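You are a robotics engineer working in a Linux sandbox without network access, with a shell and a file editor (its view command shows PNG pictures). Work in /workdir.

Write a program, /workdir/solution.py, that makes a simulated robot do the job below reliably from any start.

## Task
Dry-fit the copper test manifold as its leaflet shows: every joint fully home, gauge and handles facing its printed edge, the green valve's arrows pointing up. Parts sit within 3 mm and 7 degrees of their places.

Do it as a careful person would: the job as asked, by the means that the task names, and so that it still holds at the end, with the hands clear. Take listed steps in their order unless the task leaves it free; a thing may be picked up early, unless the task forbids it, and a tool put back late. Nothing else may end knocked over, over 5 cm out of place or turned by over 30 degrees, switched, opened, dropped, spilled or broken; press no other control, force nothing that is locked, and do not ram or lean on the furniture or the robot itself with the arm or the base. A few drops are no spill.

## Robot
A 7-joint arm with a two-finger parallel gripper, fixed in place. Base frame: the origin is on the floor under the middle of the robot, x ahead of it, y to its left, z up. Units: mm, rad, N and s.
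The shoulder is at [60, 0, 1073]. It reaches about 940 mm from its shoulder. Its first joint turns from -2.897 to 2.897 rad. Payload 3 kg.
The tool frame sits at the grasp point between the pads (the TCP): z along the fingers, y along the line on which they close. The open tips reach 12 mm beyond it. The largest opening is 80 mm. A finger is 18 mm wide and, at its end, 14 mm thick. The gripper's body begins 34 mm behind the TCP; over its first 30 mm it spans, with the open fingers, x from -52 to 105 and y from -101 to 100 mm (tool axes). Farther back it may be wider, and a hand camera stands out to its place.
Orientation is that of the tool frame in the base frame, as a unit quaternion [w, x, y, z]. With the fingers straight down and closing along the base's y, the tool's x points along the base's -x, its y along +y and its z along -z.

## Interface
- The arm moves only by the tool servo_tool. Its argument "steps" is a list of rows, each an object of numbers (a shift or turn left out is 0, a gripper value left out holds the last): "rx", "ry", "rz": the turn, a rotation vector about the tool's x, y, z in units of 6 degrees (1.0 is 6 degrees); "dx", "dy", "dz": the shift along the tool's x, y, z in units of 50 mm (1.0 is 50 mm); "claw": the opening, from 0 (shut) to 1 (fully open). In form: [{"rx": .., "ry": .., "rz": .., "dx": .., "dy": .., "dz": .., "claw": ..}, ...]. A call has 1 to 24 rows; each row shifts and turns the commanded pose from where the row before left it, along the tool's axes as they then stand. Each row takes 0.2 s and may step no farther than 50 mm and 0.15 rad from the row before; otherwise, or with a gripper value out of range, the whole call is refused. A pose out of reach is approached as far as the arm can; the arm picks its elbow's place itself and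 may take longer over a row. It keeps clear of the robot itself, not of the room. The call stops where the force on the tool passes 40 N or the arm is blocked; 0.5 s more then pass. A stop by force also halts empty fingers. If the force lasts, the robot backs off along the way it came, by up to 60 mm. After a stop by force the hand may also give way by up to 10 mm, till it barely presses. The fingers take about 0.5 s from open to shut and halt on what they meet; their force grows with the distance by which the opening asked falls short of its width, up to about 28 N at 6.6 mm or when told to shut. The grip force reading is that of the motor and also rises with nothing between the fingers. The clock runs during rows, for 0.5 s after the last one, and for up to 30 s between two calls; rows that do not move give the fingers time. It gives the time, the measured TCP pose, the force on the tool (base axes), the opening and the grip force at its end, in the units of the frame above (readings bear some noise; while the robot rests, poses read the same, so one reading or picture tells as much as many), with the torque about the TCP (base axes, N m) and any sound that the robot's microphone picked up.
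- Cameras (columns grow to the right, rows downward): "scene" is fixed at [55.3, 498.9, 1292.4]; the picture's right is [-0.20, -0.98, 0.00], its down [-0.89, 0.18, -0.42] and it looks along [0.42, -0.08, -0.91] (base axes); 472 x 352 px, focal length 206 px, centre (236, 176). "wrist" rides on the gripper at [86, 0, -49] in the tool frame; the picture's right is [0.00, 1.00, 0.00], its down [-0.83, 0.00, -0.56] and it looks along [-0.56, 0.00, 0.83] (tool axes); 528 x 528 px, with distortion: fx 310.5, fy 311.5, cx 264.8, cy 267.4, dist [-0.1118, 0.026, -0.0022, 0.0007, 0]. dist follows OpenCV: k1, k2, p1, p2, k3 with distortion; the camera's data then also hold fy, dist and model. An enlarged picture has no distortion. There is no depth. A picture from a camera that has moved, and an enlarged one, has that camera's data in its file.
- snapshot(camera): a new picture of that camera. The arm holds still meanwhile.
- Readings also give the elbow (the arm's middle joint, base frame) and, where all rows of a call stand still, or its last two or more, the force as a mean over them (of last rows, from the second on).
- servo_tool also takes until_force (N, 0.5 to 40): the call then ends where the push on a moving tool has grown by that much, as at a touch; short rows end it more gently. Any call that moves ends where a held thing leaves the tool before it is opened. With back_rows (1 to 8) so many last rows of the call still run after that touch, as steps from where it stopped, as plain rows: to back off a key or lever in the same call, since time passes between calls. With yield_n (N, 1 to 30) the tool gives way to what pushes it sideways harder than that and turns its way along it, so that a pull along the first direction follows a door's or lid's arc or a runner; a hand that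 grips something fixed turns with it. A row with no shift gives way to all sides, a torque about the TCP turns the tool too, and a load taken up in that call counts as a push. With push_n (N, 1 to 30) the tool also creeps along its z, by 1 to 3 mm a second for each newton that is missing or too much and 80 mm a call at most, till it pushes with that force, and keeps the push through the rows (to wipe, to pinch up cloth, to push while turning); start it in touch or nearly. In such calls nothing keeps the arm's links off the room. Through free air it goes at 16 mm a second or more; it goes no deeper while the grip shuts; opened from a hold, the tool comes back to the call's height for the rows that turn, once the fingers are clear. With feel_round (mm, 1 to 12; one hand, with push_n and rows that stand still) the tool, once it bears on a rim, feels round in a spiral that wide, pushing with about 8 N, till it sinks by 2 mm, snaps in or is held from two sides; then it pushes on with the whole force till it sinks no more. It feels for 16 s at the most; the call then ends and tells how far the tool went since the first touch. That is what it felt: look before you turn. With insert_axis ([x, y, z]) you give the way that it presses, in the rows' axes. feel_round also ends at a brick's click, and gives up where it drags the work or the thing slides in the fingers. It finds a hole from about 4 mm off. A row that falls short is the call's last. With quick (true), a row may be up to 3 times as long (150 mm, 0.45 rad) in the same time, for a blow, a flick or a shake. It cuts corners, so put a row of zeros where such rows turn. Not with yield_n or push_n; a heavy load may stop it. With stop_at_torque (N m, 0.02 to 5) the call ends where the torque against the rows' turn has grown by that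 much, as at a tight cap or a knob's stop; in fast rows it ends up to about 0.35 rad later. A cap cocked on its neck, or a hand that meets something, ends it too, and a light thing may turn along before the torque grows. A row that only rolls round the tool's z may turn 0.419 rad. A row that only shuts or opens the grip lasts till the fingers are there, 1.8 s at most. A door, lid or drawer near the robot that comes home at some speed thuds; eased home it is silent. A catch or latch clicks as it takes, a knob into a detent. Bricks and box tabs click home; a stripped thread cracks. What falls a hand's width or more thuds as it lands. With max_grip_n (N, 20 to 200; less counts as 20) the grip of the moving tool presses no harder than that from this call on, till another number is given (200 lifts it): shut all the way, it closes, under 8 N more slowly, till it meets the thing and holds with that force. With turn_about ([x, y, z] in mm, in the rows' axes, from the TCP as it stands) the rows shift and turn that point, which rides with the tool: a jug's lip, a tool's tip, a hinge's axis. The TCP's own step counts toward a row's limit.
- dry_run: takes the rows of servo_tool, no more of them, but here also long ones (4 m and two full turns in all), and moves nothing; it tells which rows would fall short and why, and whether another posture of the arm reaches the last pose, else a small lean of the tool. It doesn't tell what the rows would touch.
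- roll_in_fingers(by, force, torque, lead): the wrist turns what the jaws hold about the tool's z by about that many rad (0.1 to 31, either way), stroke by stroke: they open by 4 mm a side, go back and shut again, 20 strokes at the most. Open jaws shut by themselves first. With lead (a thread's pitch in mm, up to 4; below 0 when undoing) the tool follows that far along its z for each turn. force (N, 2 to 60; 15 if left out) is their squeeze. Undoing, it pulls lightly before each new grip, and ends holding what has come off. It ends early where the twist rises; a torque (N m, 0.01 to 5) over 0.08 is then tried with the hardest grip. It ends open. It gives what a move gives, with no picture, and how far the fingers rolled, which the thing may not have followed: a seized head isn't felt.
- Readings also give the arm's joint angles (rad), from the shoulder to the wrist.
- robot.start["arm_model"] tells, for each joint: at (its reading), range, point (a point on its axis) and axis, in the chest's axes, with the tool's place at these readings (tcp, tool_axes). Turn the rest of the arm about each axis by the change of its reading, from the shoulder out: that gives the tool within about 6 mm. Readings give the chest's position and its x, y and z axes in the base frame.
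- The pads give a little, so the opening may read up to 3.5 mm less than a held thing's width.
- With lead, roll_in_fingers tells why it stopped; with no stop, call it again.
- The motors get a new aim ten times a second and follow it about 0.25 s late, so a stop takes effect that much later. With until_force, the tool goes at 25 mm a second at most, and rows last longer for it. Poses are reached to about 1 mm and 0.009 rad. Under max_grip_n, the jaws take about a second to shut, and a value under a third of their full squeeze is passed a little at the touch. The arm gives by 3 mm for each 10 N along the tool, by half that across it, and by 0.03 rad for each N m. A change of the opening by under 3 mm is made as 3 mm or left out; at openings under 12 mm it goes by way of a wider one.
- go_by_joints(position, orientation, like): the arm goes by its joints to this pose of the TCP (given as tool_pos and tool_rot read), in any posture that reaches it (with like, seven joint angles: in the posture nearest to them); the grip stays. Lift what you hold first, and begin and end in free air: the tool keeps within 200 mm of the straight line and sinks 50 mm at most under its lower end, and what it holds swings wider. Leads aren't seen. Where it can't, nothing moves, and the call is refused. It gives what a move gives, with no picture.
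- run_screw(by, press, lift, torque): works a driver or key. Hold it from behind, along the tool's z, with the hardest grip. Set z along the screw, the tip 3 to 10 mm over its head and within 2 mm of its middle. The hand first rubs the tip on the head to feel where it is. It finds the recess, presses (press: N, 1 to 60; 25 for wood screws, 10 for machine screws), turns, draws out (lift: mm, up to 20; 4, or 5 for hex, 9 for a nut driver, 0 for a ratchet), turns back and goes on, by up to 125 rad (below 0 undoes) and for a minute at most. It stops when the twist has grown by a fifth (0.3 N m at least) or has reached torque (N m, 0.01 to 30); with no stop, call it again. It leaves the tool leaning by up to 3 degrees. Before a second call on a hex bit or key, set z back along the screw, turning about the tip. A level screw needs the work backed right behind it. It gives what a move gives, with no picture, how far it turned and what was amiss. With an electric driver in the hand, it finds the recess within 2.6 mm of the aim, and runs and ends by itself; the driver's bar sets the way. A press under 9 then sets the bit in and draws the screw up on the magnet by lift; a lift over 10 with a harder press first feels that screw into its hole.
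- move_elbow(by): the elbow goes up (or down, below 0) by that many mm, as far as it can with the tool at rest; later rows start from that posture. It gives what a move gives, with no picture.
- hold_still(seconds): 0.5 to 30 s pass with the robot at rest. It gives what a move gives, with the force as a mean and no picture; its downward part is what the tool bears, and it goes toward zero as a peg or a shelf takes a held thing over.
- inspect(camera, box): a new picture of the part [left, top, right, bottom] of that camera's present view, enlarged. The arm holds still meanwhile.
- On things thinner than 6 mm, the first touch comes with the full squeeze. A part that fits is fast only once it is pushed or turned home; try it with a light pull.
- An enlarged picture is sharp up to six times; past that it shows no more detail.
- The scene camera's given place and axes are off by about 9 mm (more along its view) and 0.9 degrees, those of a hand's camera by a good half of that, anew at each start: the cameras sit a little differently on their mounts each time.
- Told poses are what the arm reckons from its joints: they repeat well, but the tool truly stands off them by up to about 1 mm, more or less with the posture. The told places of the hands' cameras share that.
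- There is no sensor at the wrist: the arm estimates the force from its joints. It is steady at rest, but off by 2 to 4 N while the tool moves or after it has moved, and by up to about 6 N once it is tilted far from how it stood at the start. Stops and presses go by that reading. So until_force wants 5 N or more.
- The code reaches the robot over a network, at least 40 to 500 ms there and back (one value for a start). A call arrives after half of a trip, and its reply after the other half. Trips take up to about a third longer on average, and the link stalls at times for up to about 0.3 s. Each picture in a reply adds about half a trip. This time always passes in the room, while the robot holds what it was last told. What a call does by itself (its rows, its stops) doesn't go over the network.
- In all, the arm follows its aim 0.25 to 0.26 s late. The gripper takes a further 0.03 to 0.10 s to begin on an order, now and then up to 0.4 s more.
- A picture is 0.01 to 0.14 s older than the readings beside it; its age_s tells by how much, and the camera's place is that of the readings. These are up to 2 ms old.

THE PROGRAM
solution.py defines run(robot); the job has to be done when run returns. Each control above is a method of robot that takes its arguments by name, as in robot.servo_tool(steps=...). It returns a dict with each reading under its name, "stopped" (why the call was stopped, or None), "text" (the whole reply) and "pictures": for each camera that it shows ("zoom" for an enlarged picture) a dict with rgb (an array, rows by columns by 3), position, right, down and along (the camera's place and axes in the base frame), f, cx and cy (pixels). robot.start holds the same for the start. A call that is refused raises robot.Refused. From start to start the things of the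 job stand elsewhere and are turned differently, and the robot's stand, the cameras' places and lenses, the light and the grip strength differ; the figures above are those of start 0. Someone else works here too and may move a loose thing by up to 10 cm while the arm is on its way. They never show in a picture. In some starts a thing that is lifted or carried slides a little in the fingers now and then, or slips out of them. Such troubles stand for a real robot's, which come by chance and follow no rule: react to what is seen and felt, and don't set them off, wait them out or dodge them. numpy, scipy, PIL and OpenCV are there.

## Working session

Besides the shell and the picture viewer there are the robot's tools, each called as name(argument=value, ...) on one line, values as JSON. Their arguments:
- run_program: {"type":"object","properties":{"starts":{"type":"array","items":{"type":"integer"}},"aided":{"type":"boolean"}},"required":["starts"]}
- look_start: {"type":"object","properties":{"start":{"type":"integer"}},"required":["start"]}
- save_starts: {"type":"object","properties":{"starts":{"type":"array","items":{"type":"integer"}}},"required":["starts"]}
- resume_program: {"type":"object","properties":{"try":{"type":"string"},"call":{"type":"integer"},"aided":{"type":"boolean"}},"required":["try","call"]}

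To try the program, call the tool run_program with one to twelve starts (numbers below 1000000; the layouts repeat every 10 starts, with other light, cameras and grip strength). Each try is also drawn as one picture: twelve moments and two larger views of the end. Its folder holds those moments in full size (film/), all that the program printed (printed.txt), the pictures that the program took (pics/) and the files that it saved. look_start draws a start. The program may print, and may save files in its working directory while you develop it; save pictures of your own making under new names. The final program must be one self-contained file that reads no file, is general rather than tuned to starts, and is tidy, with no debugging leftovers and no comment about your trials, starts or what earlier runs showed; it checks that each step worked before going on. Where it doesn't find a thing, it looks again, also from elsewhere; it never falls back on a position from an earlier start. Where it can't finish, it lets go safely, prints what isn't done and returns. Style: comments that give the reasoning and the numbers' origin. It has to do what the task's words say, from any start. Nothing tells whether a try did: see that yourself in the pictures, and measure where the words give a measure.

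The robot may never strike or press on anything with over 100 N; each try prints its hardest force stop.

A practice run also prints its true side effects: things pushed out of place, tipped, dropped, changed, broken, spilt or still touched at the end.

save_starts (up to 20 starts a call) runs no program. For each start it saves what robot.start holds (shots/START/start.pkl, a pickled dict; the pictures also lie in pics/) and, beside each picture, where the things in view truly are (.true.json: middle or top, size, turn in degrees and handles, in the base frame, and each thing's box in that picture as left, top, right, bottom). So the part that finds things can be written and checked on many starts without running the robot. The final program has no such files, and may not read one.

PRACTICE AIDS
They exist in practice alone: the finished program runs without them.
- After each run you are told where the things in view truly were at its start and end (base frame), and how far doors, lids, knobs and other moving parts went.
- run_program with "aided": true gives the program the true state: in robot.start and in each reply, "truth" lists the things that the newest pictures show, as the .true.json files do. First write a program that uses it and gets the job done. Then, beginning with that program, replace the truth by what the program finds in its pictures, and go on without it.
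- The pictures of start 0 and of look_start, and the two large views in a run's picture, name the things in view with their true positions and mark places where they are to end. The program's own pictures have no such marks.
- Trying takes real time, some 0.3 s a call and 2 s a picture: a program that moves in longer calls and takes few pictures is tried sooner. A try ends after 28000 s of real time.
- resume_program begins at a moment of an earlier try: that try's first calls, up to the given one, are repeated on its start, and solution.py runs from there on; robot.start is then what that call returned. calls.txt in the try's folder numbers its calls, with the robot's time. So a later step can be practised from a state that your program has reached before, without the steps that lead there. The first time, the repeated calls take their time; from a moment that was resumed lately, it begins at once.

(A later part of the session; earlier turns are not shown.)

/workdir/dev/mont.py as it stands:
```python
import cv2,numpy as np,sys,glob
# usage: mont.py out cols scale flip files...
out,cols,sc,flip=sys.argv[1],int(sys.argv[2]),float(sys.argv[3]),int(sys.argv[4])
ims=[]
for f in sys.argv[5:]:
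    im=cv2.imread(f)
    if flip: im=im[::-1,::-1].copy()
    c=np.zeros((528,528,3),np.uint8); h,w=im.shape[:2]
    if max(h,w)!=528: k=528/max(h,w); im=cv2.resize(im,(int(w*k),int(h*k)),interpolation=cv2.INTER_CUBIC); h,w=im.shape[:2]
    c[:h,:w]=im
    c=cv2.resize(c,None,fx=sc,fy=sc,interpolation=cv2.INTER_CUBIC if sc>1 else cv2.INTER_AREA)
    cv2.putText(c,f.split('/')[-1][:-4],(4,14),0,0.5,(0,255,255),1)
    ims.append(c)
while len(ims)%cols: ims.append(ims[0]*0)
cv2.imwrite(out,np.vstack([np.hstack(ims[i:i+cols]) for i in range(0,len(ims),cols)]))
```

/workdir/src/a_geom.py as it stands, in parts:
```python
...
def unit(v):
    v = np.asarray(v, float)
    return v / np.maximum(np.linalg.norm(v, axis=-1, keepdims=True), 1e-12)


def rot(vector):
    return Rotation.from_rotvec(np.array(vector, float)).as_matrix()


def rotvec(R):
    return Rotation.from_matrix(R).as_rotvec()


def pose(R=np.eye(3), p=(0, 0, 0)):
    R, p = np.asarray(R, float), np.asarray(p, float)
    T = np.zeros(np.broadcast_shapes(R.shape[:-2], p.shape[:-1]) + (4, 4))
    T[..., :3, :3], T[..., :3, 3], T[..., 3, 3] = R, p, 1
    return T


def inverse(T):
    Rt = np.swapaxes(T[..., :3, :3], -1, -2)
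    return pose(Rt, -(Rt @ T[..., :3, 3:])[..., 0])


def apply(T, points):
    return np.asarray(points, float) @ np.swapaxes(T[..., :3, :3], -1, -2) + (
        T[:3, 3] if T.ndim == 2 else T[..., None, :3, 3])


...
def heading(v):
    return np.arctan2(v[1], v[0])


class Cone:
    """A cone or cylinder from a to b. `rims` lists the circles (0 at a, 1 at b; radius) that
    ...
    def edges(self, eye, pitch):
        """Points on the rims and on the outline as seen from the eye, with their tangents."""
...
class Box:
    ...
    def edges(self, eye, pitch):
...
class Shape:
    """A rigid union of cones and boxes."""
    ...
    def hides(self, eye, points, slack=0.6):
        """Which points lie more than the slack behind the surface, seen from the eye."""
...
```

```bash
cd /workdir; cat > src/c_view.py <<'E'


# ----------------------------------------------------------------------------- pictures

class Mount:
    """How the hand camera truly sits, relative to its told pose; all views share it."""

    def __init__(self):
        self.error = np.eye(4)


class View:
    """One picture of the hand camera, with the pose and opening of the gripper that took it."""

    def __init__(self, picture, tool, opening, mount):
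        self.rgb, self.tool, self.opening, self.mount = picture['rgb'], tool, opening, mount
        axes = np.column_stack([picture[k] for k in ('right', 'down', 'along')])
        self.told = pose(Rotation.from_matrix(axes).as_matrix(), picture['position'])
        self.f = np.array([picture['f'], picture.get('fy', picture['f'])])
        self.middle = np.array([picture['cx'], picture['cy']]) - 0.5    # as pixel indices
        self.dist = picture.get('dist')
        self.size = np.array(self.rgb.shape[1::-1])
        self.maps = {}
        self.held = None        # (shape, pose in the base frame) of what the fingers hold

    @property
    def camera(self):
        return self.told @ self.mount.error

    @property
    def eye(self):
        return self.camera[:3, 3]

    def pixels(self, points):
        """Pixels of points in the camera's frame; far outside for those behind the lens."""
        depth = points[..., 2]
        x, y = (points[..., i] / np.maximum(depth, 1e-3) for i in (0, 1))
        r2 = x * x + y * y
        if self.dist is not None:
            k1, k2, p1, p2, k3 = self.dist
            gain = 1 + r2 * (k1 + r2 * (k2 + r2 * k3))
            x, y = (x * gain + 2 * p1 * x * y + p2 * (r2 + 2 * x * x),
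                    y * gain + 2 * p2 * x * y + p1 * (r2 + 2 * y * y))
        uv = np.stack([x, y], -1) * self.f + self.middle
        return np.where(((depth < 20) | (r2 > 3))[..., None], -1e4, uv)

    def project(self, points):
        return self.pixels(apply(inverse(self.camera), points))

    def rays(self, uv):
        """Directions in the base frame through these pixels."""
        xy = (np.asarray(uv, float).reshape(-1, 2) - self.middle) / self.f
        if self.dist is not None:
            xy = cv2.undistortPointsIter(xy[:, None], np.eye(3), np.array(self.dist), None, None,
                                         (cv2.TERM_CRITERIA_COUNT, 15, 0))[:, 0]
        return unit(np.column_stack([xy, np.ones(len(xy))])) @ self.camera[:3, :3].T

    def inside(self, uv, margin=1):
        return ((uv >= margin) & (uv <= self.size - 1 - margin)).all(-1)

    def scale(self, point):
        """Pixels per mm at a point."""
        return self.f[0] / max(apply(inverse(self.camera), point)[2], 20)

    def tones(self):
        """Brightness and two colour differences. Colour counts more, since glints on the metal
        make strong edges of brightness where the shape has none."""
        if 'tones' not in self.maps:
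            mix = np.array([[0.2, 0.2, 0.2], [1, -1, 0], [0, 1, -1]], np.float32)
            self.maps['tones'] = cv2.GaussianBlur(self.rgb.astype(np.float32) @ mix.T, (0, 0), 0.7)
        return self.maps['tones']

    def grain(self, blur):
        """Direction of the edges as (cos, sin) of twice the normal's angle; its length tends to
        1 at any edge well above the noise, so that faint and strong edges count alike."""
        key = 'grain', round(blur * 2) / 2
        if key not in self.maps:
            gx, gy = (cv2.Sobel(self.tones(), cv2.CV_32F, *d, scale=0.125) for d in ((1, 0), (0, 1)))
            xx, xy, yy = (gx * gx).sum(2), (gx * gy).sum(2), (gy * gy).sum(2)
            floor = 2.0 + 4 * np.median(xx + yy)
            field = np.dstack([xx - yy, 2 * xy]) / (xx + yy + floor)[..., None]
            self.maps[key] = cv2.GaussianBlur(field, (0, 0), max(key[1], 0.5))
        return self.maps[key]


def sample(image, uv):
    """Bilinear values at any array of pixels; zero outside the picture."""
    flat = np.asarray(uv, np.float32).reshape(-1, 2)
    rows = max(1, -(-len(flat) // 1024))
    grid = np.resize(flat, (rows, 1024, 2)) if len(flat) else np.zeros((1, 1, 2), np.float32)
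    out = cv2.remap(image, grid, None, cv2.INTER_LINEAR)
    return out.reshape((-1,) + image.shape[2:])[:len(flat)].reshape(uv.shape[:-1] + image.shape[2:])


def normals_in(view, T, points, tangents):
    """Pixels and unit normals in the picture of edge points, T taking them to the camera's frame."""
    uv = view.pixels(apply(T, points))
    along = unit(view.pixels(apply(T, points + 0.2 * tangents)) - uv)
    return uv, np.stack([-along[..., 1], along[..., 0]], -1)


def find_edges(view, uv, normal, spread):
    """For each point, the offset along its normal (pixels) to the likeliest edge, and a weight."""
    steps = np.arange(-int(2.5 * spread) - 3, int(2.5 * spread) + 4)
    line = uv[:, None] + steps[:, None] * normal[:, None]
    aside = np.stack([normal[:, 1], -normal[:, 0]], -1)[:, None]
    profile = sum(sample(view.tones(), line + k * aside) for k in (-1.5, 0, 1.5)) / 3
    slope = np.linalg.norm(profile[:, 2:] - profile[:, :-2], axis=2) / 2
    left, mid, right = slope[:, :-2], slope[:, 1:-1], slope[:, 2:]
    strength = mid ** 2 / (mid ** 2 + 3.0 ** 2)
    merit = ((mid >= left) & (mid > right)) * strength * mid ** 0.3
    merit = merit * np.exp(-0.5 * (steps[2:-2] / spread) ** 2) * view.inside(line[:, 2:-2], 3)
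    i, best = np.arange(len(uv)), merit.argmax(1)
    bend = np.minimum(left[i, best] - 2 * mid[i, best] + right[i, best], -1e-6)
    offset = steps[2:-2][best] + np.clip(0.5 * (left[i, best] - right[i, best]) / bend, -1, 1)
    return offset, strength[i, best] * (merit[i, best] > 0)


def align(sights, start, prior, spreads, rounds=3):
    """Moves the numbers `start` till model edges lie on the pictures' edges.

    A sight is (view, outline, place): place(x) takes the model to the camera's frame and
    outline(x) gives its visible edge points and tangents. `prior` is how far each number may
    be off, and `spreads` the distances (mm) within which edges are sought, from wide to narrow.
    Returns the numbers, their standard errors and the share of the outline that lies on an edge."""
    x, prior = np.array(start, float), np.array(prior, float)
    error, support = prior, 0.0
    for spread in spreads:
        outlines = [outline(x) for _, outline, _ in sights]
        for _ in range(rounds):
            normal_matrix, push = np.diag(1 / prior ** 2), (start - x) / prior ** 2
            met = total = 0
            for (view, _, place), (points, tangents) in zip(sights, outlines):
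                if len(points) < 5:
                    continue
                T = place(x)
                uv, normal = normals_in(view, T, points, tangents)
                scale = view.f[0] / max(apply(T, points)[:, 2].mean(), 20)
                width = max(spread * scale, 0.8)
                offset, weight = find_edges(view, uv, normal, width)
                met += np.sum(weight * (np.abs(offset) < max(0.4 * scale, 1.0)))
                total += len(points)
                # Neighbouring points err together, so each counts as good to 0.6 mm only.
                weight = weight / (1 + (offset / (0.7 * width)) ** 2) ** 2 / max(0.6 * scale, 1.5) ** 2
                J = np.column_stack([
                    np.sum((view.pixels(apply(place(x + step), points)) - uv) * normal, 1) / step.sum()
                    for step in np.diag(prior * 1e-3)])
                J[np.abs(J).max(1) > 1e4] = 0
                normal_matrix += J.T @ (J * weight[:, None])
                push += J.T @ (weight * offset)
            covariance = np.linalg.inv(normal_matrix)
            x += covariance @ push
            error, support = np.sqrt(np.diag(covariance)), met / max(total, 1)
    return x, error, support
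E
cat > dev/dlib.py <<'E'
import pickle,json,glob,sys,time
for _f in sorted(glob.glob('/workdir/src/*.py')): exec(compile(open(_f).read(),_f,'exec'))
np.set_printoptions(suppress=True,precision=2,linewidth=170)
def draw(view,pts,im=None,s=2,col=(0,255,0),cam=False):
    if im is None: im=cv2.resize(view.rgb[:,:,::-1],None,fx=s,fy=s,interpolation=cv2.INTER_CUBIC)
    uv=view.pixels(pts) if cam else view.project(pts)
    for u in uv[view.inside(uv)]:
        cv2.circle(im,tuple(int(round(c)) for c in ((u+0.5)*s-0.5)*4),3,col,-1,cv2.LINE_AA,2)
    return im
def grid(ims,cols,name,flip=False):
    h=max(i.shape[0] for i in ims); w=max(i.shape[1] for i in ims)
    ims=[np.pad(i[::-1,::-1] if flip else i,((0,h-i.shape[0]),(0,w-i.shape[1]),(0,0))) for i in ims]
    while len(ims)%cols: ims.append(ims[0]*0)
    cv2.imwrite(name,np.vstack([np.hstack(ims[i:i+cols]) for i in range(0,len(ims),cols)]))
def loadcal(f):
    m=Mount(); vs=[]
    for tag,p,R,w,q,pic in pickle.load(open(f,'rb')):
        v=View(pic,pose(R,p),w,m); v.tag=tag; v.q=q; vs.append(v)
    return m,vs
E
cat > dev/t.py <<'E'
exec(open('dev/dlib.py').read())
m,vs=loadcal('runs/006_start2/cal.pkl')
# zoom/wide consistency
w,z=vs[5],vs[6]
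g=np.stack(np.meshgrid(np.arange(528),np.arange(528)),-1).reshape(-1,2)
uv=w.project(z.eye+z.rays(g)*300).reshape(528,528,2)
a=sample(w.rgb.astype(np.float32).mean(2),uv); b=cv2.GaussianBlur(z.rgb.astype(np.float32).mean(2),(0,0),1)
for sl in [np.s_[100:400,20:250],np.s_[100:400,280:510]]:
    W=np.eye(2,3,dtype=np.float32); print(cv2.findTransformECC(a[sl].copy(),b[sl].copy(),W,cv2.MOTION_TRANSLATION)[1][:,2])
def man(zt=55,sp=75):
    s=[Box([-200,-45,0],[200,45,19],'white')]
    for i in range(5): s.append(Cone([(i-2)*sp,0,zt-18],[(i-2)*sp,0,zt],10,10,'copper',rims=[(1,10),(1,8.2)]))
    return Shape(s)
T=pose(rot(Z*-np.pi/2),[563,35,730])
sh=man()
ims=[]
for v in [vs[i] for i in (6,8,14,22)]:
    p,t=sh.edges(apply(inverse(T),v.eye),2); ims.append(draw(v,apply(T,p),s=1.5))
grid(ims,2,'view/a.png')
E
python3 dev/t.py
```

```text
[0.02 0.01]
[-0.03 -0.04]
```

View /workdir/view/a.png

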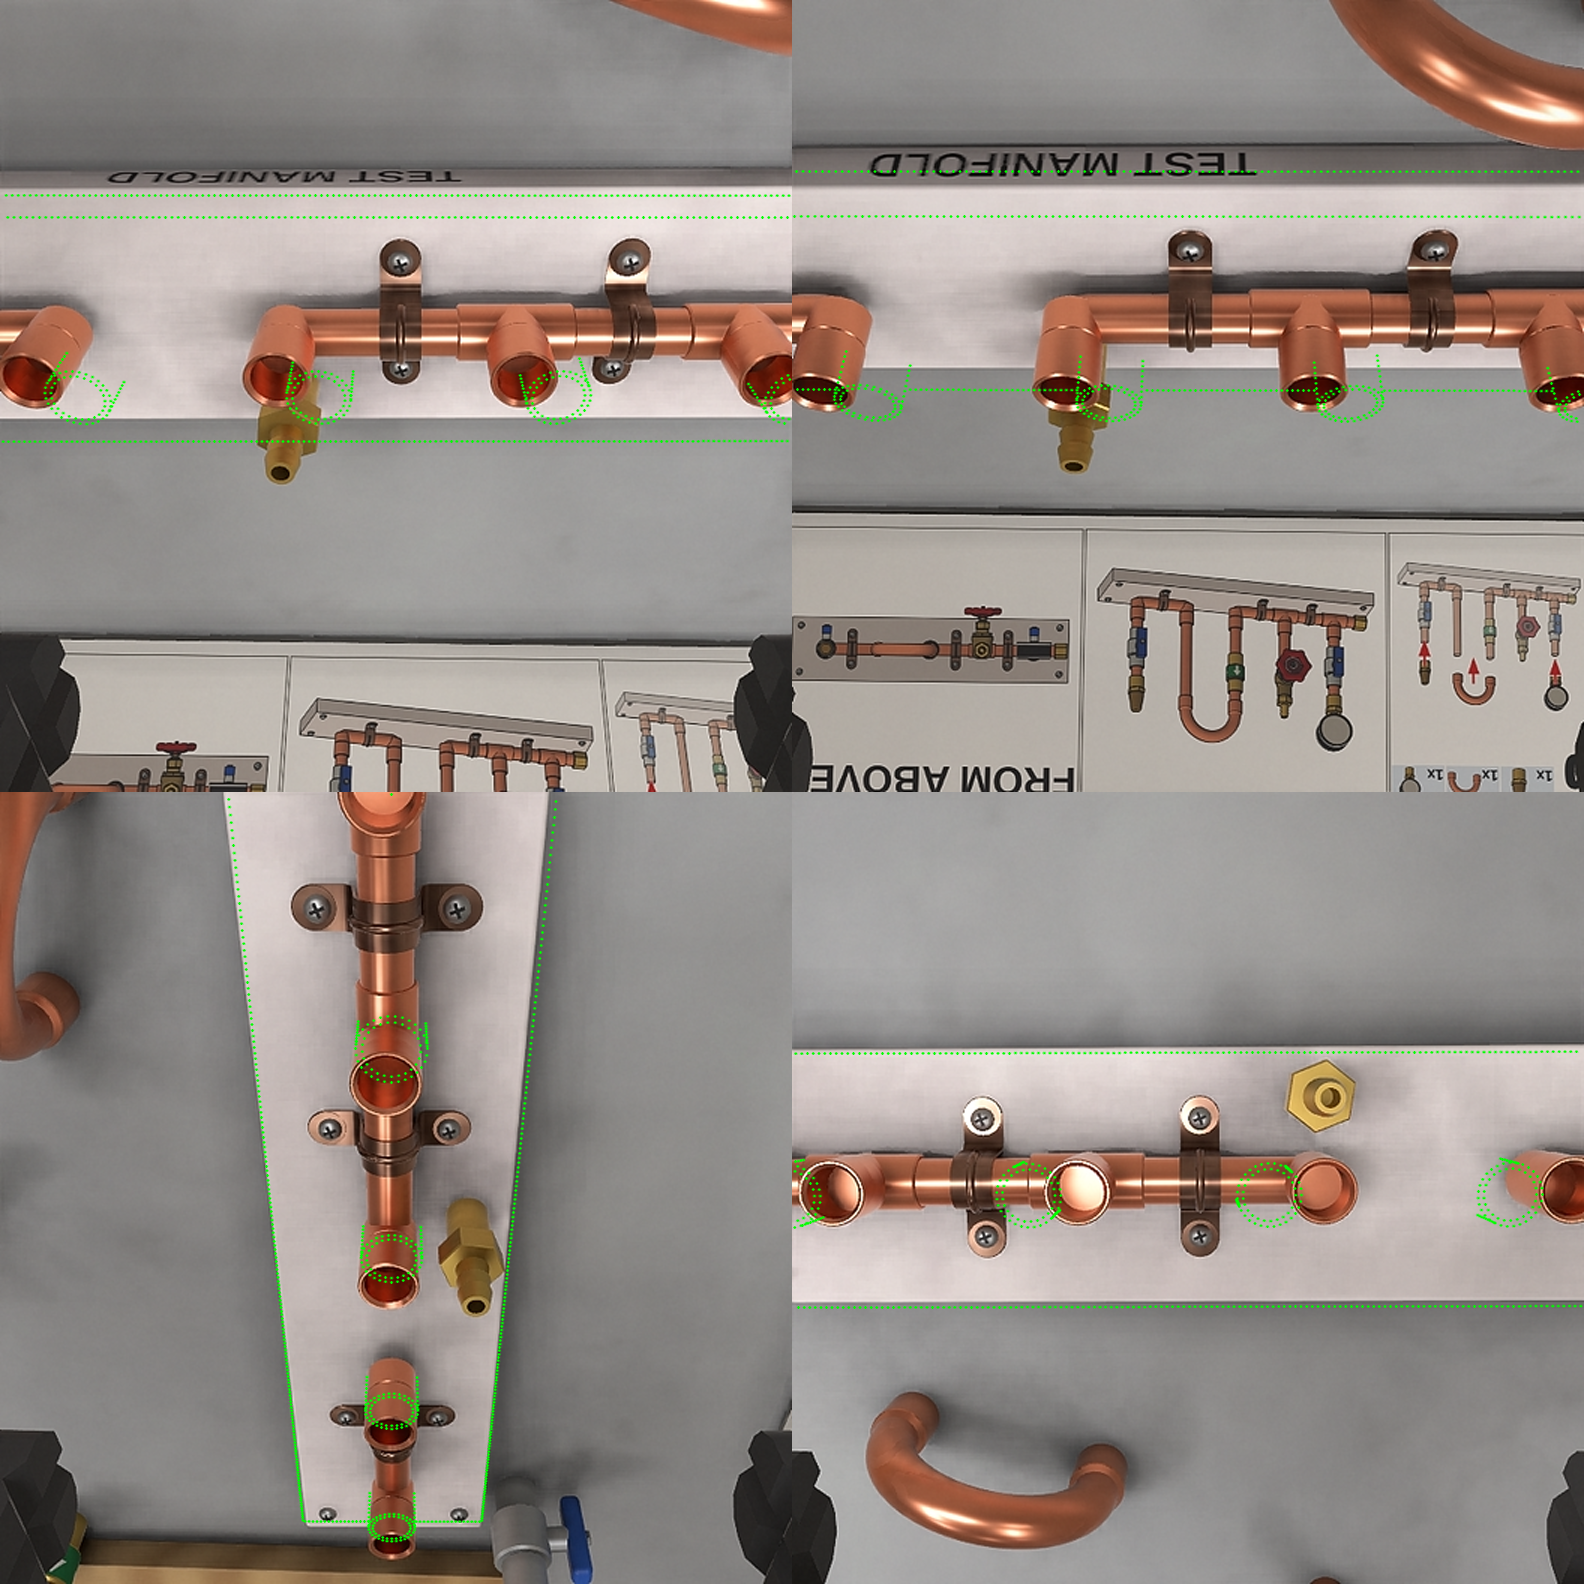

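```bash
cd /workdir; cat >> dev/dlib.py <<'E'
def freefit(views,build,x0,prior,spreads,pitch=1.5,occl=None,rounds=3,verbose=False):
    """build(x,view)->(shape,T camera-from-model); dimensions may depend on x"""
    x=np.array(x0,float); x0=x.copy(); prior=np.array(prior,float)
    for spread in spreads:
      for _ in range(rounds):
        H=np.diag(1/prior**2); g=(x0-x)/prior**2; res=[]
        for v in views:
            def pts(x):
                sh,T=build(x,v); eye=inverse(T)[:3,3]
                f=[s.edges(eye,pitch) for s in sh.solids]
                return sh,T,eye,np.vstack([a for a,b in f]),np.vstack([b for a,b in f])
            sh,T,eye,P,Tn=pts(x)
            aside=0.05*unit(np.cross(P-eye,Tn))
            seen=~(sh.hides(eye,P+aside)&sh.hides(eye,P-aside))
            seen&=v.inside(v.pixels(apply(T,P)),4)
            if occl: seen&=~occl(v,apply(T,P))
            if seen.sum()<5: continue
            uv,n=normals_in(v,T,P[seen],Tn[seen])
            scale=v.f[0]/apply(T,P[seen])[:,2].mean(); width=max(spread*scale,0.8)
            off,w=find_edges(v,uv,n,width)
            res.append(np.median(np.abs(off[w>0.5]))/scale if (w>0.5).any() else np.nan)
            w=w/(1+(off/(0.7*width))**2)**2/max(0.6*scale,1.5)**2
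            J=np.zeros((len(uv),len(x)))
            for i in range(len(x)):
                if prior[i]<1e-5: continue
                for sg in (1,-1):
                    d=np.zeros(len(x)); d[i]=sg*prior[i]*1e-4
                    _,T2,_,P2,_=pts(x+d)
                    if len(P2)==len(P):
                        J[:,i]=((v.pixels(apply(T2,P2[seen]))-uv)*n).sum(1)/d[i]; break
            J[np.abs(J).max(1)>1e4]=0
            H+=J.T@(J*w[:,None]); g+=J.T@(w*off)
        C=np.linalg.inv(H); x+=C@g
      if verbose: print(spread,x,np.array(res))
    return x,np.sqrt(np.diag(C)),np.array(res)
def six(x): return pose(rot(x[3:6]),x[:3])
E
cat > dev/t.py <<'E'
exec(open('dev/dlib.py').read())
from functools import lru_cache
@lru_cache(200)
def man(zt,s1,s2,s4,s5,ro,ri,xa,xb,hw,h):
    s=[Box([xa,-hw,0],[xb,hw,h],'white')]
    for x in (s1,s2,0,s4,s5): s.append(Cone([x,0,zt-14],[x,0,zt],ro,ro,'copper',rims=[(1,ro)]))
    return Shape(s)
res={}
for st in (2,12,22,32):
    m,vs=loadcal(f'runs/006_start{st}/cal.pkl'); vs=vs[5:]
    def build(x,v):
        return man(*x[10:]), inverse(v.told@six(x[:6]))@pose(rot(Z*x[9]),x[6:9])
    x0=np.r_[np.zeros(6),561,19,730,-np.pi/2, 56,-150,-75,75,150,10,8.2,-200,185,45,19]
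    pr=np.r_[[5]*3,[.01]*3,5,5,2,.02,[1e-6]*11]
    x,e,r=freefit(vs,build,x0,pr,[5,3,2],pitch=3)
    pr[10:]=[3,2,2,2,2,1,1e-6,10,10,2,1]
    x,e,r=freefit(vs,build,x,pr,[2,1,.5,.3],pitch=3,rounds=2)
    print(st,x[:3],np.degrees(x[3:6]),x[6:9],np.degrees(x[9]),x[10:],'\n  ',r)
    res[st]=x
pickle.dump(res,open('dev/cal_x.pkl','wb'))
ims=[]
for v in [vs[i] for i in (0,3,9,17)]:
    sh,T=build(x,v); p,t=sh.edges(inverse(T)[:3,3],3); ims.append(draw(v,apply(T,p),s=1.5,cam=True))
grid(ims,2,'view/a.png')
E
time python3 dev/t.py
```

```text
2 [0.43 4.72 2.33] [-0.07 -0.51 -0.1 ] [559.76  20.88 729.13] -89.7819062714017 [  57.97 -149.59  -74.8    75.11  150.17    9.84    8.2  -200.15  184.68   44.82   18.33] 
   [0.23 0.2  0.29 0.06 0.23 0.16 0.31 0.22 0.11 0.19 0.17 0.14 0.13 0.09 0.27 0.31 0.2  0.05]
12 [0.06 1.84 0.85] [ 0.19 -0.24 -0.04] [559.25  19.67 729.47] -90.223309407777 [  56.61 -149.66  -74.77   75.15  149.6     9.95    8.2  -199.43  183.95   44.69   18.16] 
   [0.34 0.27 0.3  0.12 0.32 0.2  0.19 0.11 0.08 0.07 0.2  0.1  0.15 0.11 0.32 0.23 0.14 0.04]
22 [-0.29  1.35 -8.56] [ 0.14 -0.1  -0.19] [559.47  19.68 728.44] -90.13977021571613 [  57.4  -150.53  -75.2    75.41  150.45    9.98    8.2  -200.49  185.2    44.95   18.53] 
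   [0.15 0.05 0.17 0.06 0.31 0.21 0.17 0.18 0.16 0.28 0.16 0.1  0.14 0.11 0.27 0.18 0.14 0.09]
32 [ 0.43 -6.28 -3.68] [ 0.3  -0.56 -0.05] [560.35  20.11 728.4 ] -90.20979986922508 [  57.15 -150.21  -75.13   75.4   150.51   10.      8.2  -200.47  184.53   44.88   18.45] 
   [0.17 0.08 0.18 0.13 0.23 0.1  0.19 0.22 0.12 0.16 0.15 0.08 0.11 0.15 0.24 0.22 0.13 0.09]
real	0m20.203s
user	0m20.211s
sys	0m0.164s
```

View /workdir/view/a.png

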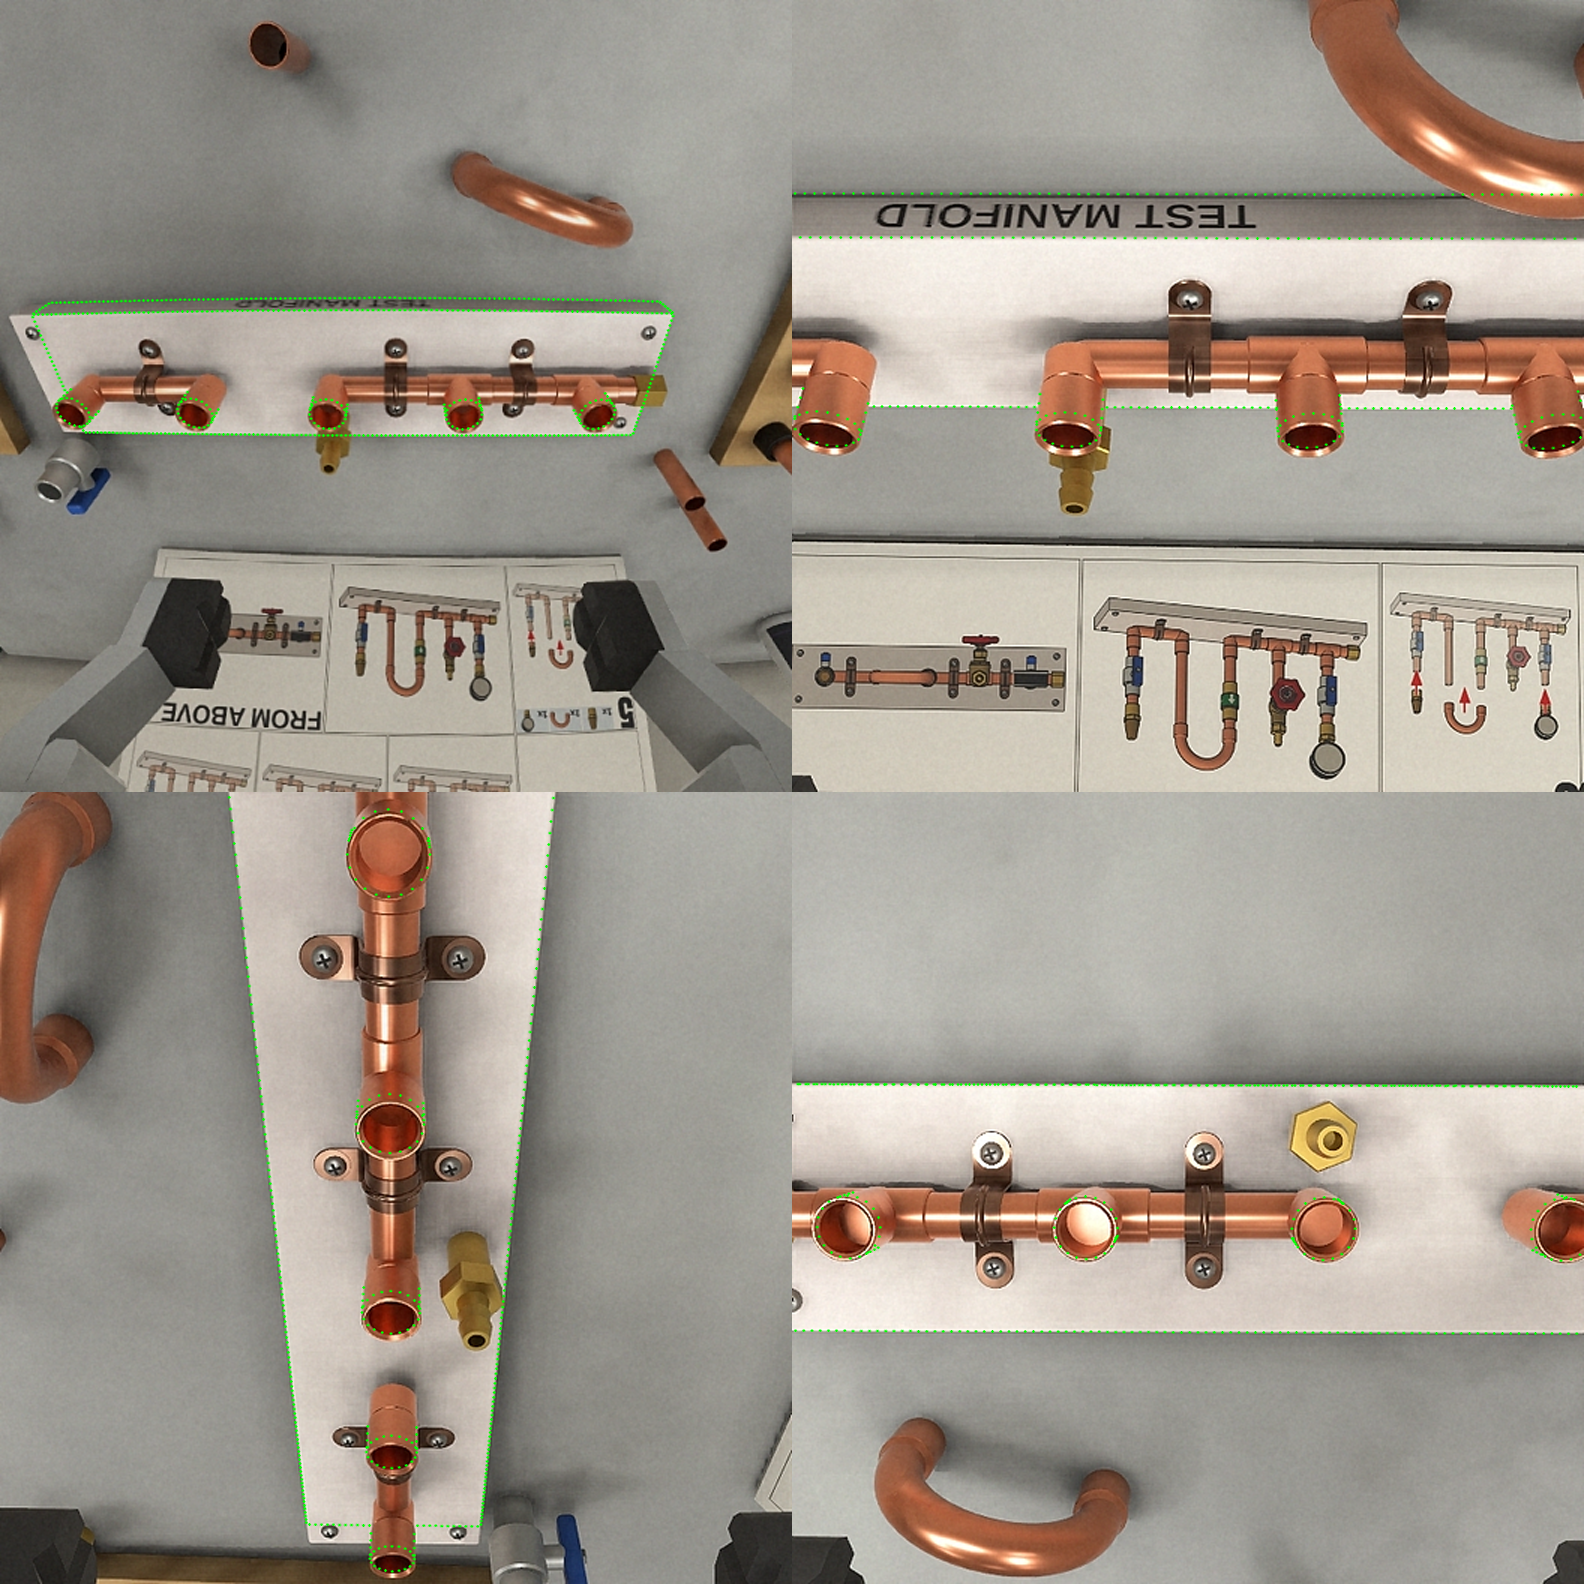

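```bash
cd /workdir; cat > dev/t.py <<'E'
exec(open('dev/dlib.py').read())
from functools import lru_cache
@lru_cache(200)
def man(zt,ro,ri,dz,hl,hw,h):
    s=[Box([-hl,-hw,0],[hl,hw,h],'white')]
    for x in (-150,-75,0,75,150): s.append(Cone([x,0,zt-16],[x,0,zt],ro,ro,'copper',rims=[(1,ro)]))
    return Shape(s)
res=pickle.load(open('dev/cal_x.pkl','rb'))
for st in (2,12,22,32):
    m,vs=loadcal(f'runs/006_start{st}/cal.pkl'); vs=vs[5:]
    def build(x,v):
        return man(*x[10:]), inverse(v.told@six(x[:6]))@pose(rot(Z*x[9]),x[6:9])
    x0=np.r_[res[st][:10], 60,10,8.2,0,200,45,19]
    pr=np.r_[[5]*3,[.01]*3,5,5,2,.02,3,1,1e-6,1e-6,2,2,1]
    x,e,r=freefit(vs,build,x0,pr,[1,.5,.3],pitch=2,rounds=3)
    print(st,x[:3],np.degrees(x[3:6]),x[6:9],np.degrees(x[9]),x[10:],'\n  ',r)
    res[st]=x
pickle.dump(res,open('dev/cal_x.pkl','wb'))
ims=[]
for v in [vs[i] for i in (1,3,9,17)]:
    sh,T=build(x,v); p,t=sh.edges(inverse(T)[:3,3],2); im=draw(v,apply(T,p),s=5,cam=True)
    u=(v.pixels(apply(T,[[-75,0,50]]))[0]*5).astype(int); ims.append(im[u[1]-200:u[1]+200,u[0]-200:u[0]+200])
grid(ims,4,'view/a.png')
E
time python3 dev/t.py
```

```text
2 [0.34 4.59 2.92] [-0.09 -0.49 -0.1 ] [559.77  20.84 729.22] -89.78107361810639 [ 60.44   9.95   8.2    0.   199.91  44.73  18.31] 
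   [0.16 0.19 0.27 0.07 0.17 0.12 0.23 0.16 0.15 0.22 0.16 0.11 0.15 0.1  0.28 0.3  0.2  0.05]
12 [0.28 1.7  0.64] [ 0.17 -0.29  0.05] [559.18  19.53 729.42] -90.32922745594458 [ 60.19   9.97   8.2    0.   199.83  44.73  18.14] 
   [0.31 0.26 0.3  0.17 0.22 0.19 0.17 0.11 0.09 0.07 0.17 0.1  0.17 0.1  0.32 0.18 0.16 0.04]
22 [-0.32  1.31 -7.49] [ 0.14 -0.1  -0.17] [559.51  19.68 728.55] -90.15219449715751 [ 60.4    9.94   8.2    0.   199.97  44.79  18.49] 
   [0.14 0.05 0.2  0.07 0.22 0.19 0.18 0.15 0.19 0.29 0.16 0.1  0.14 0.11 0.31 0.15 0.14 0.08]
32 [ 0.32 -6.5  -2.84] [ 0.27 -0.54 -0.07] [560.38  20.16 728.49] -90.19119915202575 [ 60.4    9.98   8.2    0.   199.96  44.75  18.39] 
   [0.14 0.07 0.17 0.13 0.25 0.08 0.17 0.19 0.13 0.16 0.14 0.08 0.12 0.15 0.21 0.22 0.13 0.09]
real	0m11.348s
user	0m11.414s
sys	0m0.159s
```

View /workdir/view/a.png

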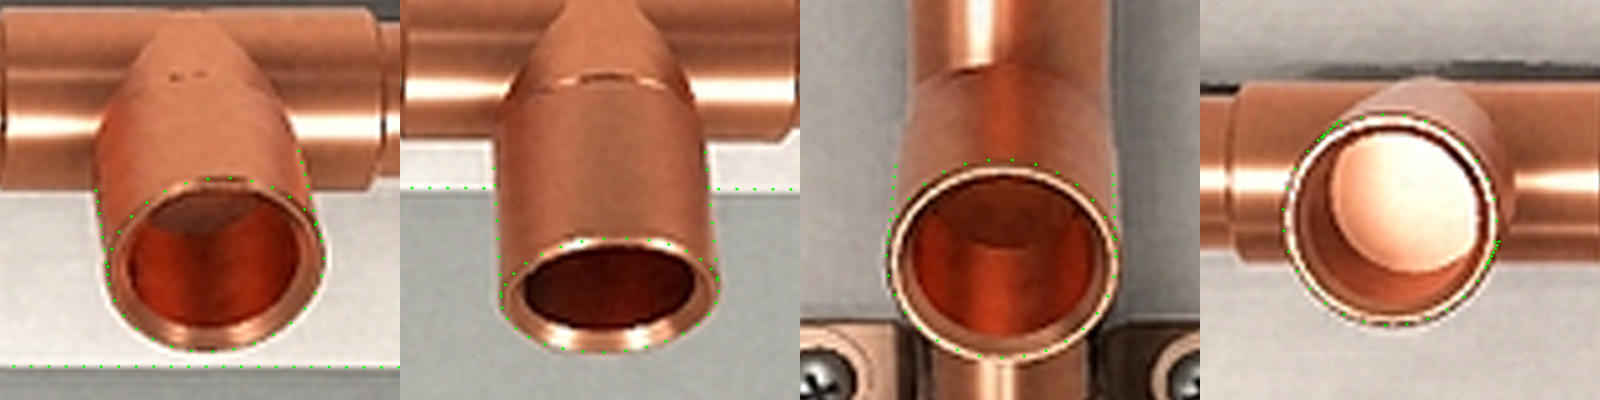

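```bash
cd /workdir; cat > dev/x2lib.py <<'E'
import pickle,time
def down(yaw,tilt=0.0): return rot(Z*yaw)@rot(-Y*tilt)@np.diag([-1.,1,-1])
class B:
    def __init__(s,robot):
        s.r=robot; s.last=robot.start; s.cmd=s.T; s.mount=Mount(); s.log=[]
    @property
    def T(s):
        w,x,y,z=s.last['tool_rot']; return pose(Rotation.from_quat([x,y,z,w]).as_matrix(),s.last['tool_pos'])
    def say(s,tag):
        r=s.last
        extra=[l for l in r['text'].split('\n') if l.split(':')[0] not in ('t','tool_pos','tool_rot','force','wrist_torque','grip_width','grip_force','joint angles','elbow','chest position','chest axes','mean force',"joints allow a turn about the tool's z of")]
        print(tag,r['tool_pos'],'F',r['force'],'w',r['grip_width'],r['grip_force'],*extra)
    def rows(s,T,step=45.,claw=None):
        d=inverse(s.cmd)@T; rv=rotvec(d[:3,:3])
        n=int(max(1,np.ceil(np.linalg.norm(d[:3,3])/step),np.ceil(np.linalg.norm(rv)/0.14)))
        out=[]
        for i in range(n):
            v=rot(rv*i/n).T@d[:3,3]/n/50; r=rv/n/np.radians(6)
            row=dict(zip(('dx','dy','dz','rx','ry','rz'),map(float,np.r_[v,r])))
            if claw is not None: row['claw']=claw/80
            out.append(row)
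        return out
    def go(s,p,R=None,step=45.,claw=None,tag=None,**kw):
        T=pose(s.cmd[:3,:3] if R is None else R,p); rows=s.rows(T,step,claw); s.cmd=T
        for i in range(0,len(rows),24):
            s.last=s.r.servo_tool(steps=rows[i:i+24],**kw)
            if s.last['stopped']: break
        if s.last['stopped'] or 'short' in s.last['text'] or 'push_n' in kw:
            s.cmd=s.T; tag=tag or 'STOP'
        if tag: s.say(tag)
    def by(s,d,**kw): s.go(s.cmd[:3,3]+d,**kw)
    def grip(s,w,tag=None,**kw):
        s.last=s.r.servo_tool(steps=[{'claw':w/80}],**kw)
        if tag: s.say(tag)
    def wide(s,tag='wide'):
        r=s.r.snapshot(camera='wrist'); pic=r['pictures']['wrist']; s.truth=r.get('truth')
        s.log.append((tag,s.T[:3,3],s.T[:3,:3],s.last['grip_width'],s.last['joint angles'],pic)); return View(pic,s.T,s.last['grip_width'],s.mount)
    def zoom(s,P,size,tag='zoom'):
        w=s.r.start['pictures']['wrist']; v=View(w,s.T,0,s.mount)
        v.told=s.T@pose(np.array([[0,-.8266,-.5627],[1,0,0],[0,-.5627,.8266]]),[86,0,-48.4])
        u=v.project(np.array(P,float)); h=max(size/2*v.scale(np.array(P,float)),30)
        u=np.clip(u,h,528-h)
        r=s.r.inspect(camera='wrist',box=[int(c) for c in np.r_[u-h,u+h]]); pic=r['pictures']['zoom']; s.truth=r.get('truth')
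        s.log.append((tag,s.T[:3,3],s.T[:3,:3],s.last['grip_width'],s.last['joint angles'],pic))
    def lookat(s,P,yaw,elev,dist):
        R=down(yaw,np.pi/2-elev-np.arctan2(0.5627,0.8266))
        return np.array(P)-dist*(R@[-0.5627,0,0.8266])-R@[86,0,-48.4],R
    def near(s,P):
        t=min(s.truth,key=lambda t:np.linalg.norm(np.array(t['centre'])-P)); print('   truth',t['name'],t['centre'],t['yaw'],t['tilt'],t['foot_top_z'])
    def save(s): pickle.dump(s.log,open('cal.pkl','wb'))
E
cat > dev/x1.py <<'E'
def run(robot):
    a=B(robot)
    M=pose(rot(Z*np.radians(-89.8)),[559.8,20.8,730])
    S=lambda i,z: apply(M,[(i-3)*75,0,z])
    def pick(P,yaw,w=34):
        a.go([*a.cmd[:2,3],980]);a.go([P[0],P[1],980],down(yaw),claw=w); a.go([P[0],P[1],P[2]+30]); a.go(P,step=15); a.grip(0,'grip'); a.by([0,0,60],tag='lift'); a.go([P[0],P[1],980])
    def over(P,yaw):
        a.go([P[0],P[1],980],down(yaw)); a.go(P); a.zoom(a.T[:3,3]-[0,0,25],90)
    pick([392,9,770],0)
    over(S(1,61+40+8),0)
    a.by([0,0,-6],tag='d')
    for i in range(14): a.by([0,0,-2],tag=f'd{i} {a.cmd[2,3]-2:.1f}')
    a.zoom(a.T[:3,3]-[0,0,25],90)
    a.by([0,0,4],tag='up')
    a.grip(34); a.by([0,0,40]); a.zoom(S(1,70),90); a.near(S(1,70))
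    # medium riser, 2.5 mm off, feel_round
    pick([606,325,812],0)
    over(S(2,61+64+5)+[2,1.5,0],0)
    a.by([0,0,-10],step=2,until_force=6,tag='touch')
    a.last=robot.servo_tool(steps=[{},{}],push_n=15,feel_round=5); a.say('feel'); a.cmd=a.T
    a.zoom(a.T[:3,3]-[0,0,45],110)
    a.grip(34); a.by([0,0,40]); a.zoom(S(2,90),110); a.near(S(2,90))
    # ball cock: handle is the part's -y
    yaw=np.radians(94); h=rot(Z*yaw)@-Y
    P=np.array([632,-172,780])-h*9
    pick(P,heading(h))
    over(S(1,61+32+50+8),np.pi)
    a.by([0,0,-6],tag='d')
    for i in range(14): a.by([0,0,-2],tag=f'd{i} {a.cmd[2,3]-2:.1f}')
    a.by([0,0,4],tag='up')
    a.grip(34); a.by([0,0,40]); a.zoom(S(1,100),110); a.near(S(1,110))
    a.save()
E
cat src/a_geom.py src/c_view.py dev/x2lib.py dev/x1.py > solution.py
```

```text
(no output)
```

run_program(starts=[2], aided=true)

```text
start 2: the program ran to its end; ended at 111 s after 75 calls; force stops 0; side effects: none; picture: runs/007_start2/film.png
truly, at the start (base frame, mm): short copper riser middle [392.0, 9.0, 755.0], turned -14.0 degrees; blue ball cock middle [632.0, -172.0, 760.0], turned 94.0 degrees; short copper riser middle [686.0, 300.0, 755.0], turned -128.0 degrees; manifold gauge middle [420.0, -317.0, 788.0], turned -22.0 degrees; medium copper riser middle [606.0, 325.0, 785.0], turned -90.0 degrees; wheel valve middle [383.0, -408.0, 757.0], turned -88.0 degrees; hose tail middle [588.0, 20.0, 774.0], turned -98.0 degrees; medium copper riser middle [606.0, 380.0, 785.0], turned -90.0 degrees; check valve middle [381.0, -203.0, 759.0], turned -118.0 degrees; short copper riser middle [573.0, 473.0, 755.0], turned -72.0 degrees; return bend middle [455.0, 132.0, 763.0], turned -106.0 degrees;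 long copper riser middle [607.0, 435.0, 821.0], turned -90.0 degrees; short copper riser middle [640.0, 263.0, 755.0], turned -31.0 degrees; blue ball cock middle [692.0, -332.0, 760.0], turned 57.0 degrees; short copper riser middle [520.0, 403.0, 773.0], turned 77.0 degrees; air silencer middle [539.0, -257.0, 773.0], turned 93.0 degrees
truly, at the end (base frame, mm): short copper riser middle [560.0, 170.0, 797.0], turned -16.0 degrees; blue ball cock middle [551.0, 170.0, 834.0], turned -89.0 degrees; short copper riser middle [686.0, 300.0, 755.0], turned -128.0 degrees; manifold gauge middle [420.0, -317.0, 788.0], turned -22.0 degrees; medium copper riser middle [560.0, 95.0, 809.0], turned -90.0 degrees; wheel valve middle [383.0, -408.0, 757.0], turned -88.0 degrees; hose tail middle [588.0, 20.0, 774.0], turned -98.0 degrees; medium copper riser middle [606.0, 380.0, 785.0], turned -90.0 degrees; check valve middle [381.0, -203.0, 759.0], turned -118.0 degrees; short copper riser middle [573.0, 473.0, 755.0], turned -72.0 degrees; return bend middle [455.0, 132.0, 763.0], turned -106.0 degrees; long copper riser middle [607.0, 434.0, 821.0], turned -91.0 degrees; short copper riser middle [640.0, 263.0, 755.0], turned -31.0 degrees; blue ball cock middle [692.0, -332.0, 760.0], turned 57.0 degrees; short copper riser middle [520.0, 403.0, 773.0], turned 77.0 degrees; air silencer middle [539.0, -257.0, 773.0], turned 93.0 degrees
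.1, 170.5, 821.6] F [-1.0, -0.4, 0.5] w 15.3 42.9
d6 819.0 [559.0, 170.7, 819.2] F [-0.6, 0.8, 0.1] w 15.3 43.3
d7 817.0 [559.2, 170.6, 817.2] F [-0.8, -0.1, 0.4] w 15.3 43.0
d8 815.0 [559.2, 170.8, 815.1] F [-0.8, 0.0, -1.0] w 15.3 42.8
d9 813.0 [559.0, 170.6, 813.1] F [-0.5, 0.2, -0.6] w 15.3 43.0
d10 811.0 [559.3, 170.5, 811.9] F [-1.6, 0.1, 2.2] w 15.3 43.0
d11 809.0 [559.3, 170.5, 811.9] F [-3.3, -0.6, 7.9] w 15.3 42.5
d12 807.0 [559.4, 170.4, 811.9] F [-4.0, -0.7, 10.1] w 15.3 43.0
d13 805.0 [559.3, 170.5, 811.8] F [-4.0, -2.4, 14.2] w 15.3 43.0
up [559.4, 170.4, 811.9] F [-3.2, -0.5, 7.5] w 15.3 43.4
   truth short copper riser [560.0, 170.0, 797.0] -14.0 0 [772.0, 822.0]
grip [606.1, 326.0, 812.8] F [-0.5, 0.5, 0.6] w 15.3 43.2
lift [605.6, 325.0, 872.3] F [-1.5, 0.1, -1.8] w 15.3 43.2
touch [561.2, 96.7, 853.2] F [-1.9, -0.2, 1.7] w 15.3 43.0 stopped in row 5: the force on the tool changed by as much as was asked; the commanded pose now lies on the row's line, as far along as the tool got
feel [560.8, 95.4, 836.9] F [-1.4, 0.0, 1.1] w 15.3 43.3 the tool went since the first touch: [-0.9, -1.7, -16.8] stopped in row 2: it sank and bears again, or is held from two sides; the commanded pose is now the measured one
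   truth medium copper riser [560.0, 95.0, 809.0] -90.0 0 [772.0, 847.0]
grip [622.8, -172.8, 779.7] F [-0.5, 0.7, -0.8] w 26.7 43.4
lift [623.0, -173.1, 839.9] F [-0.6, 0.8, -2.1] w 26.7 42.4
d [559.6, 170.4, 875.0] F [-1.4, 0.3, -1.6] w 26.7 43.1
d0 873.0 [559.8, 170.5, 872.3] F [-1.2, 0.7, -0.5] w 26.7 43.4
d1 871.0 [559.9, 170.4, 870.3] F [-0.6, 1.2, -0.5] w 26.7 43.5
d2 869.0 [560.0, 170.5, 868.4] F [-0.3, 1.8, -0.9] w 26.7 43.0
d3 867.0 [560.2, 170.6, 866.0] F [-1.4, 1.2, -1.0] w 26.7 43.1
d4 865.0 [560.4, 170.7, 864.9] F [-0.5, 0.9, -0.4] w 26.7 43.6
d5 863.0 [560.2, 170.7, 863.1] F [-1.4, 0.5, 0.1] w 26.7 42.5
d6 861.0 [560.4, 170.6, 860.8] F [-0.6, 0.7, -0.5] w 26.7 43.1
d7 859.0 [560.3, 170.7, 858.5] F [-0.9, 0.6, -1.8] w 26.7 42.8
d8 857.0 [560.3, 170.6, 856.1] F [-0.5, -0.1, -1.4] w 26.7 43.1
d9 855.0 [560.4, 170.5, 854.6] F [-0.7, -0.2, -0.5] w 26.7 43.2
d10 853.0 [560.5, 170.7, 853.6] F [0.3, -1.0, 1.1] w 26.7 42.8
d11 851.0 [560.9, 170.7, 853.4] F [-0.4, -1.1, 6.2] w 26.7 43.0
d12 849.0 [560.5, 170.8, 853.4] F [0.1, -1.2, 9.2] w 26.7 42.7
d13 847.0 [560.9, 170.8, 853.2] F [-0.8, -1.6, 13.1] w 26.7 43.3
up [560.4, 170.9, 853.4] F [0.5, -1.5, 6.7] w 26.7 43.1
   truth blue ball cock [551.0, 170.0, 834.0] -89.0 1 [803.0, 864.0]
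```

```bash
cd /workdir; z=(runs/007_start2/pics/*zoom.png); python3 dev/mont.py view/a.png 4 0.75 1 ${z[@]:0:8}
```

```text
(no output)
```

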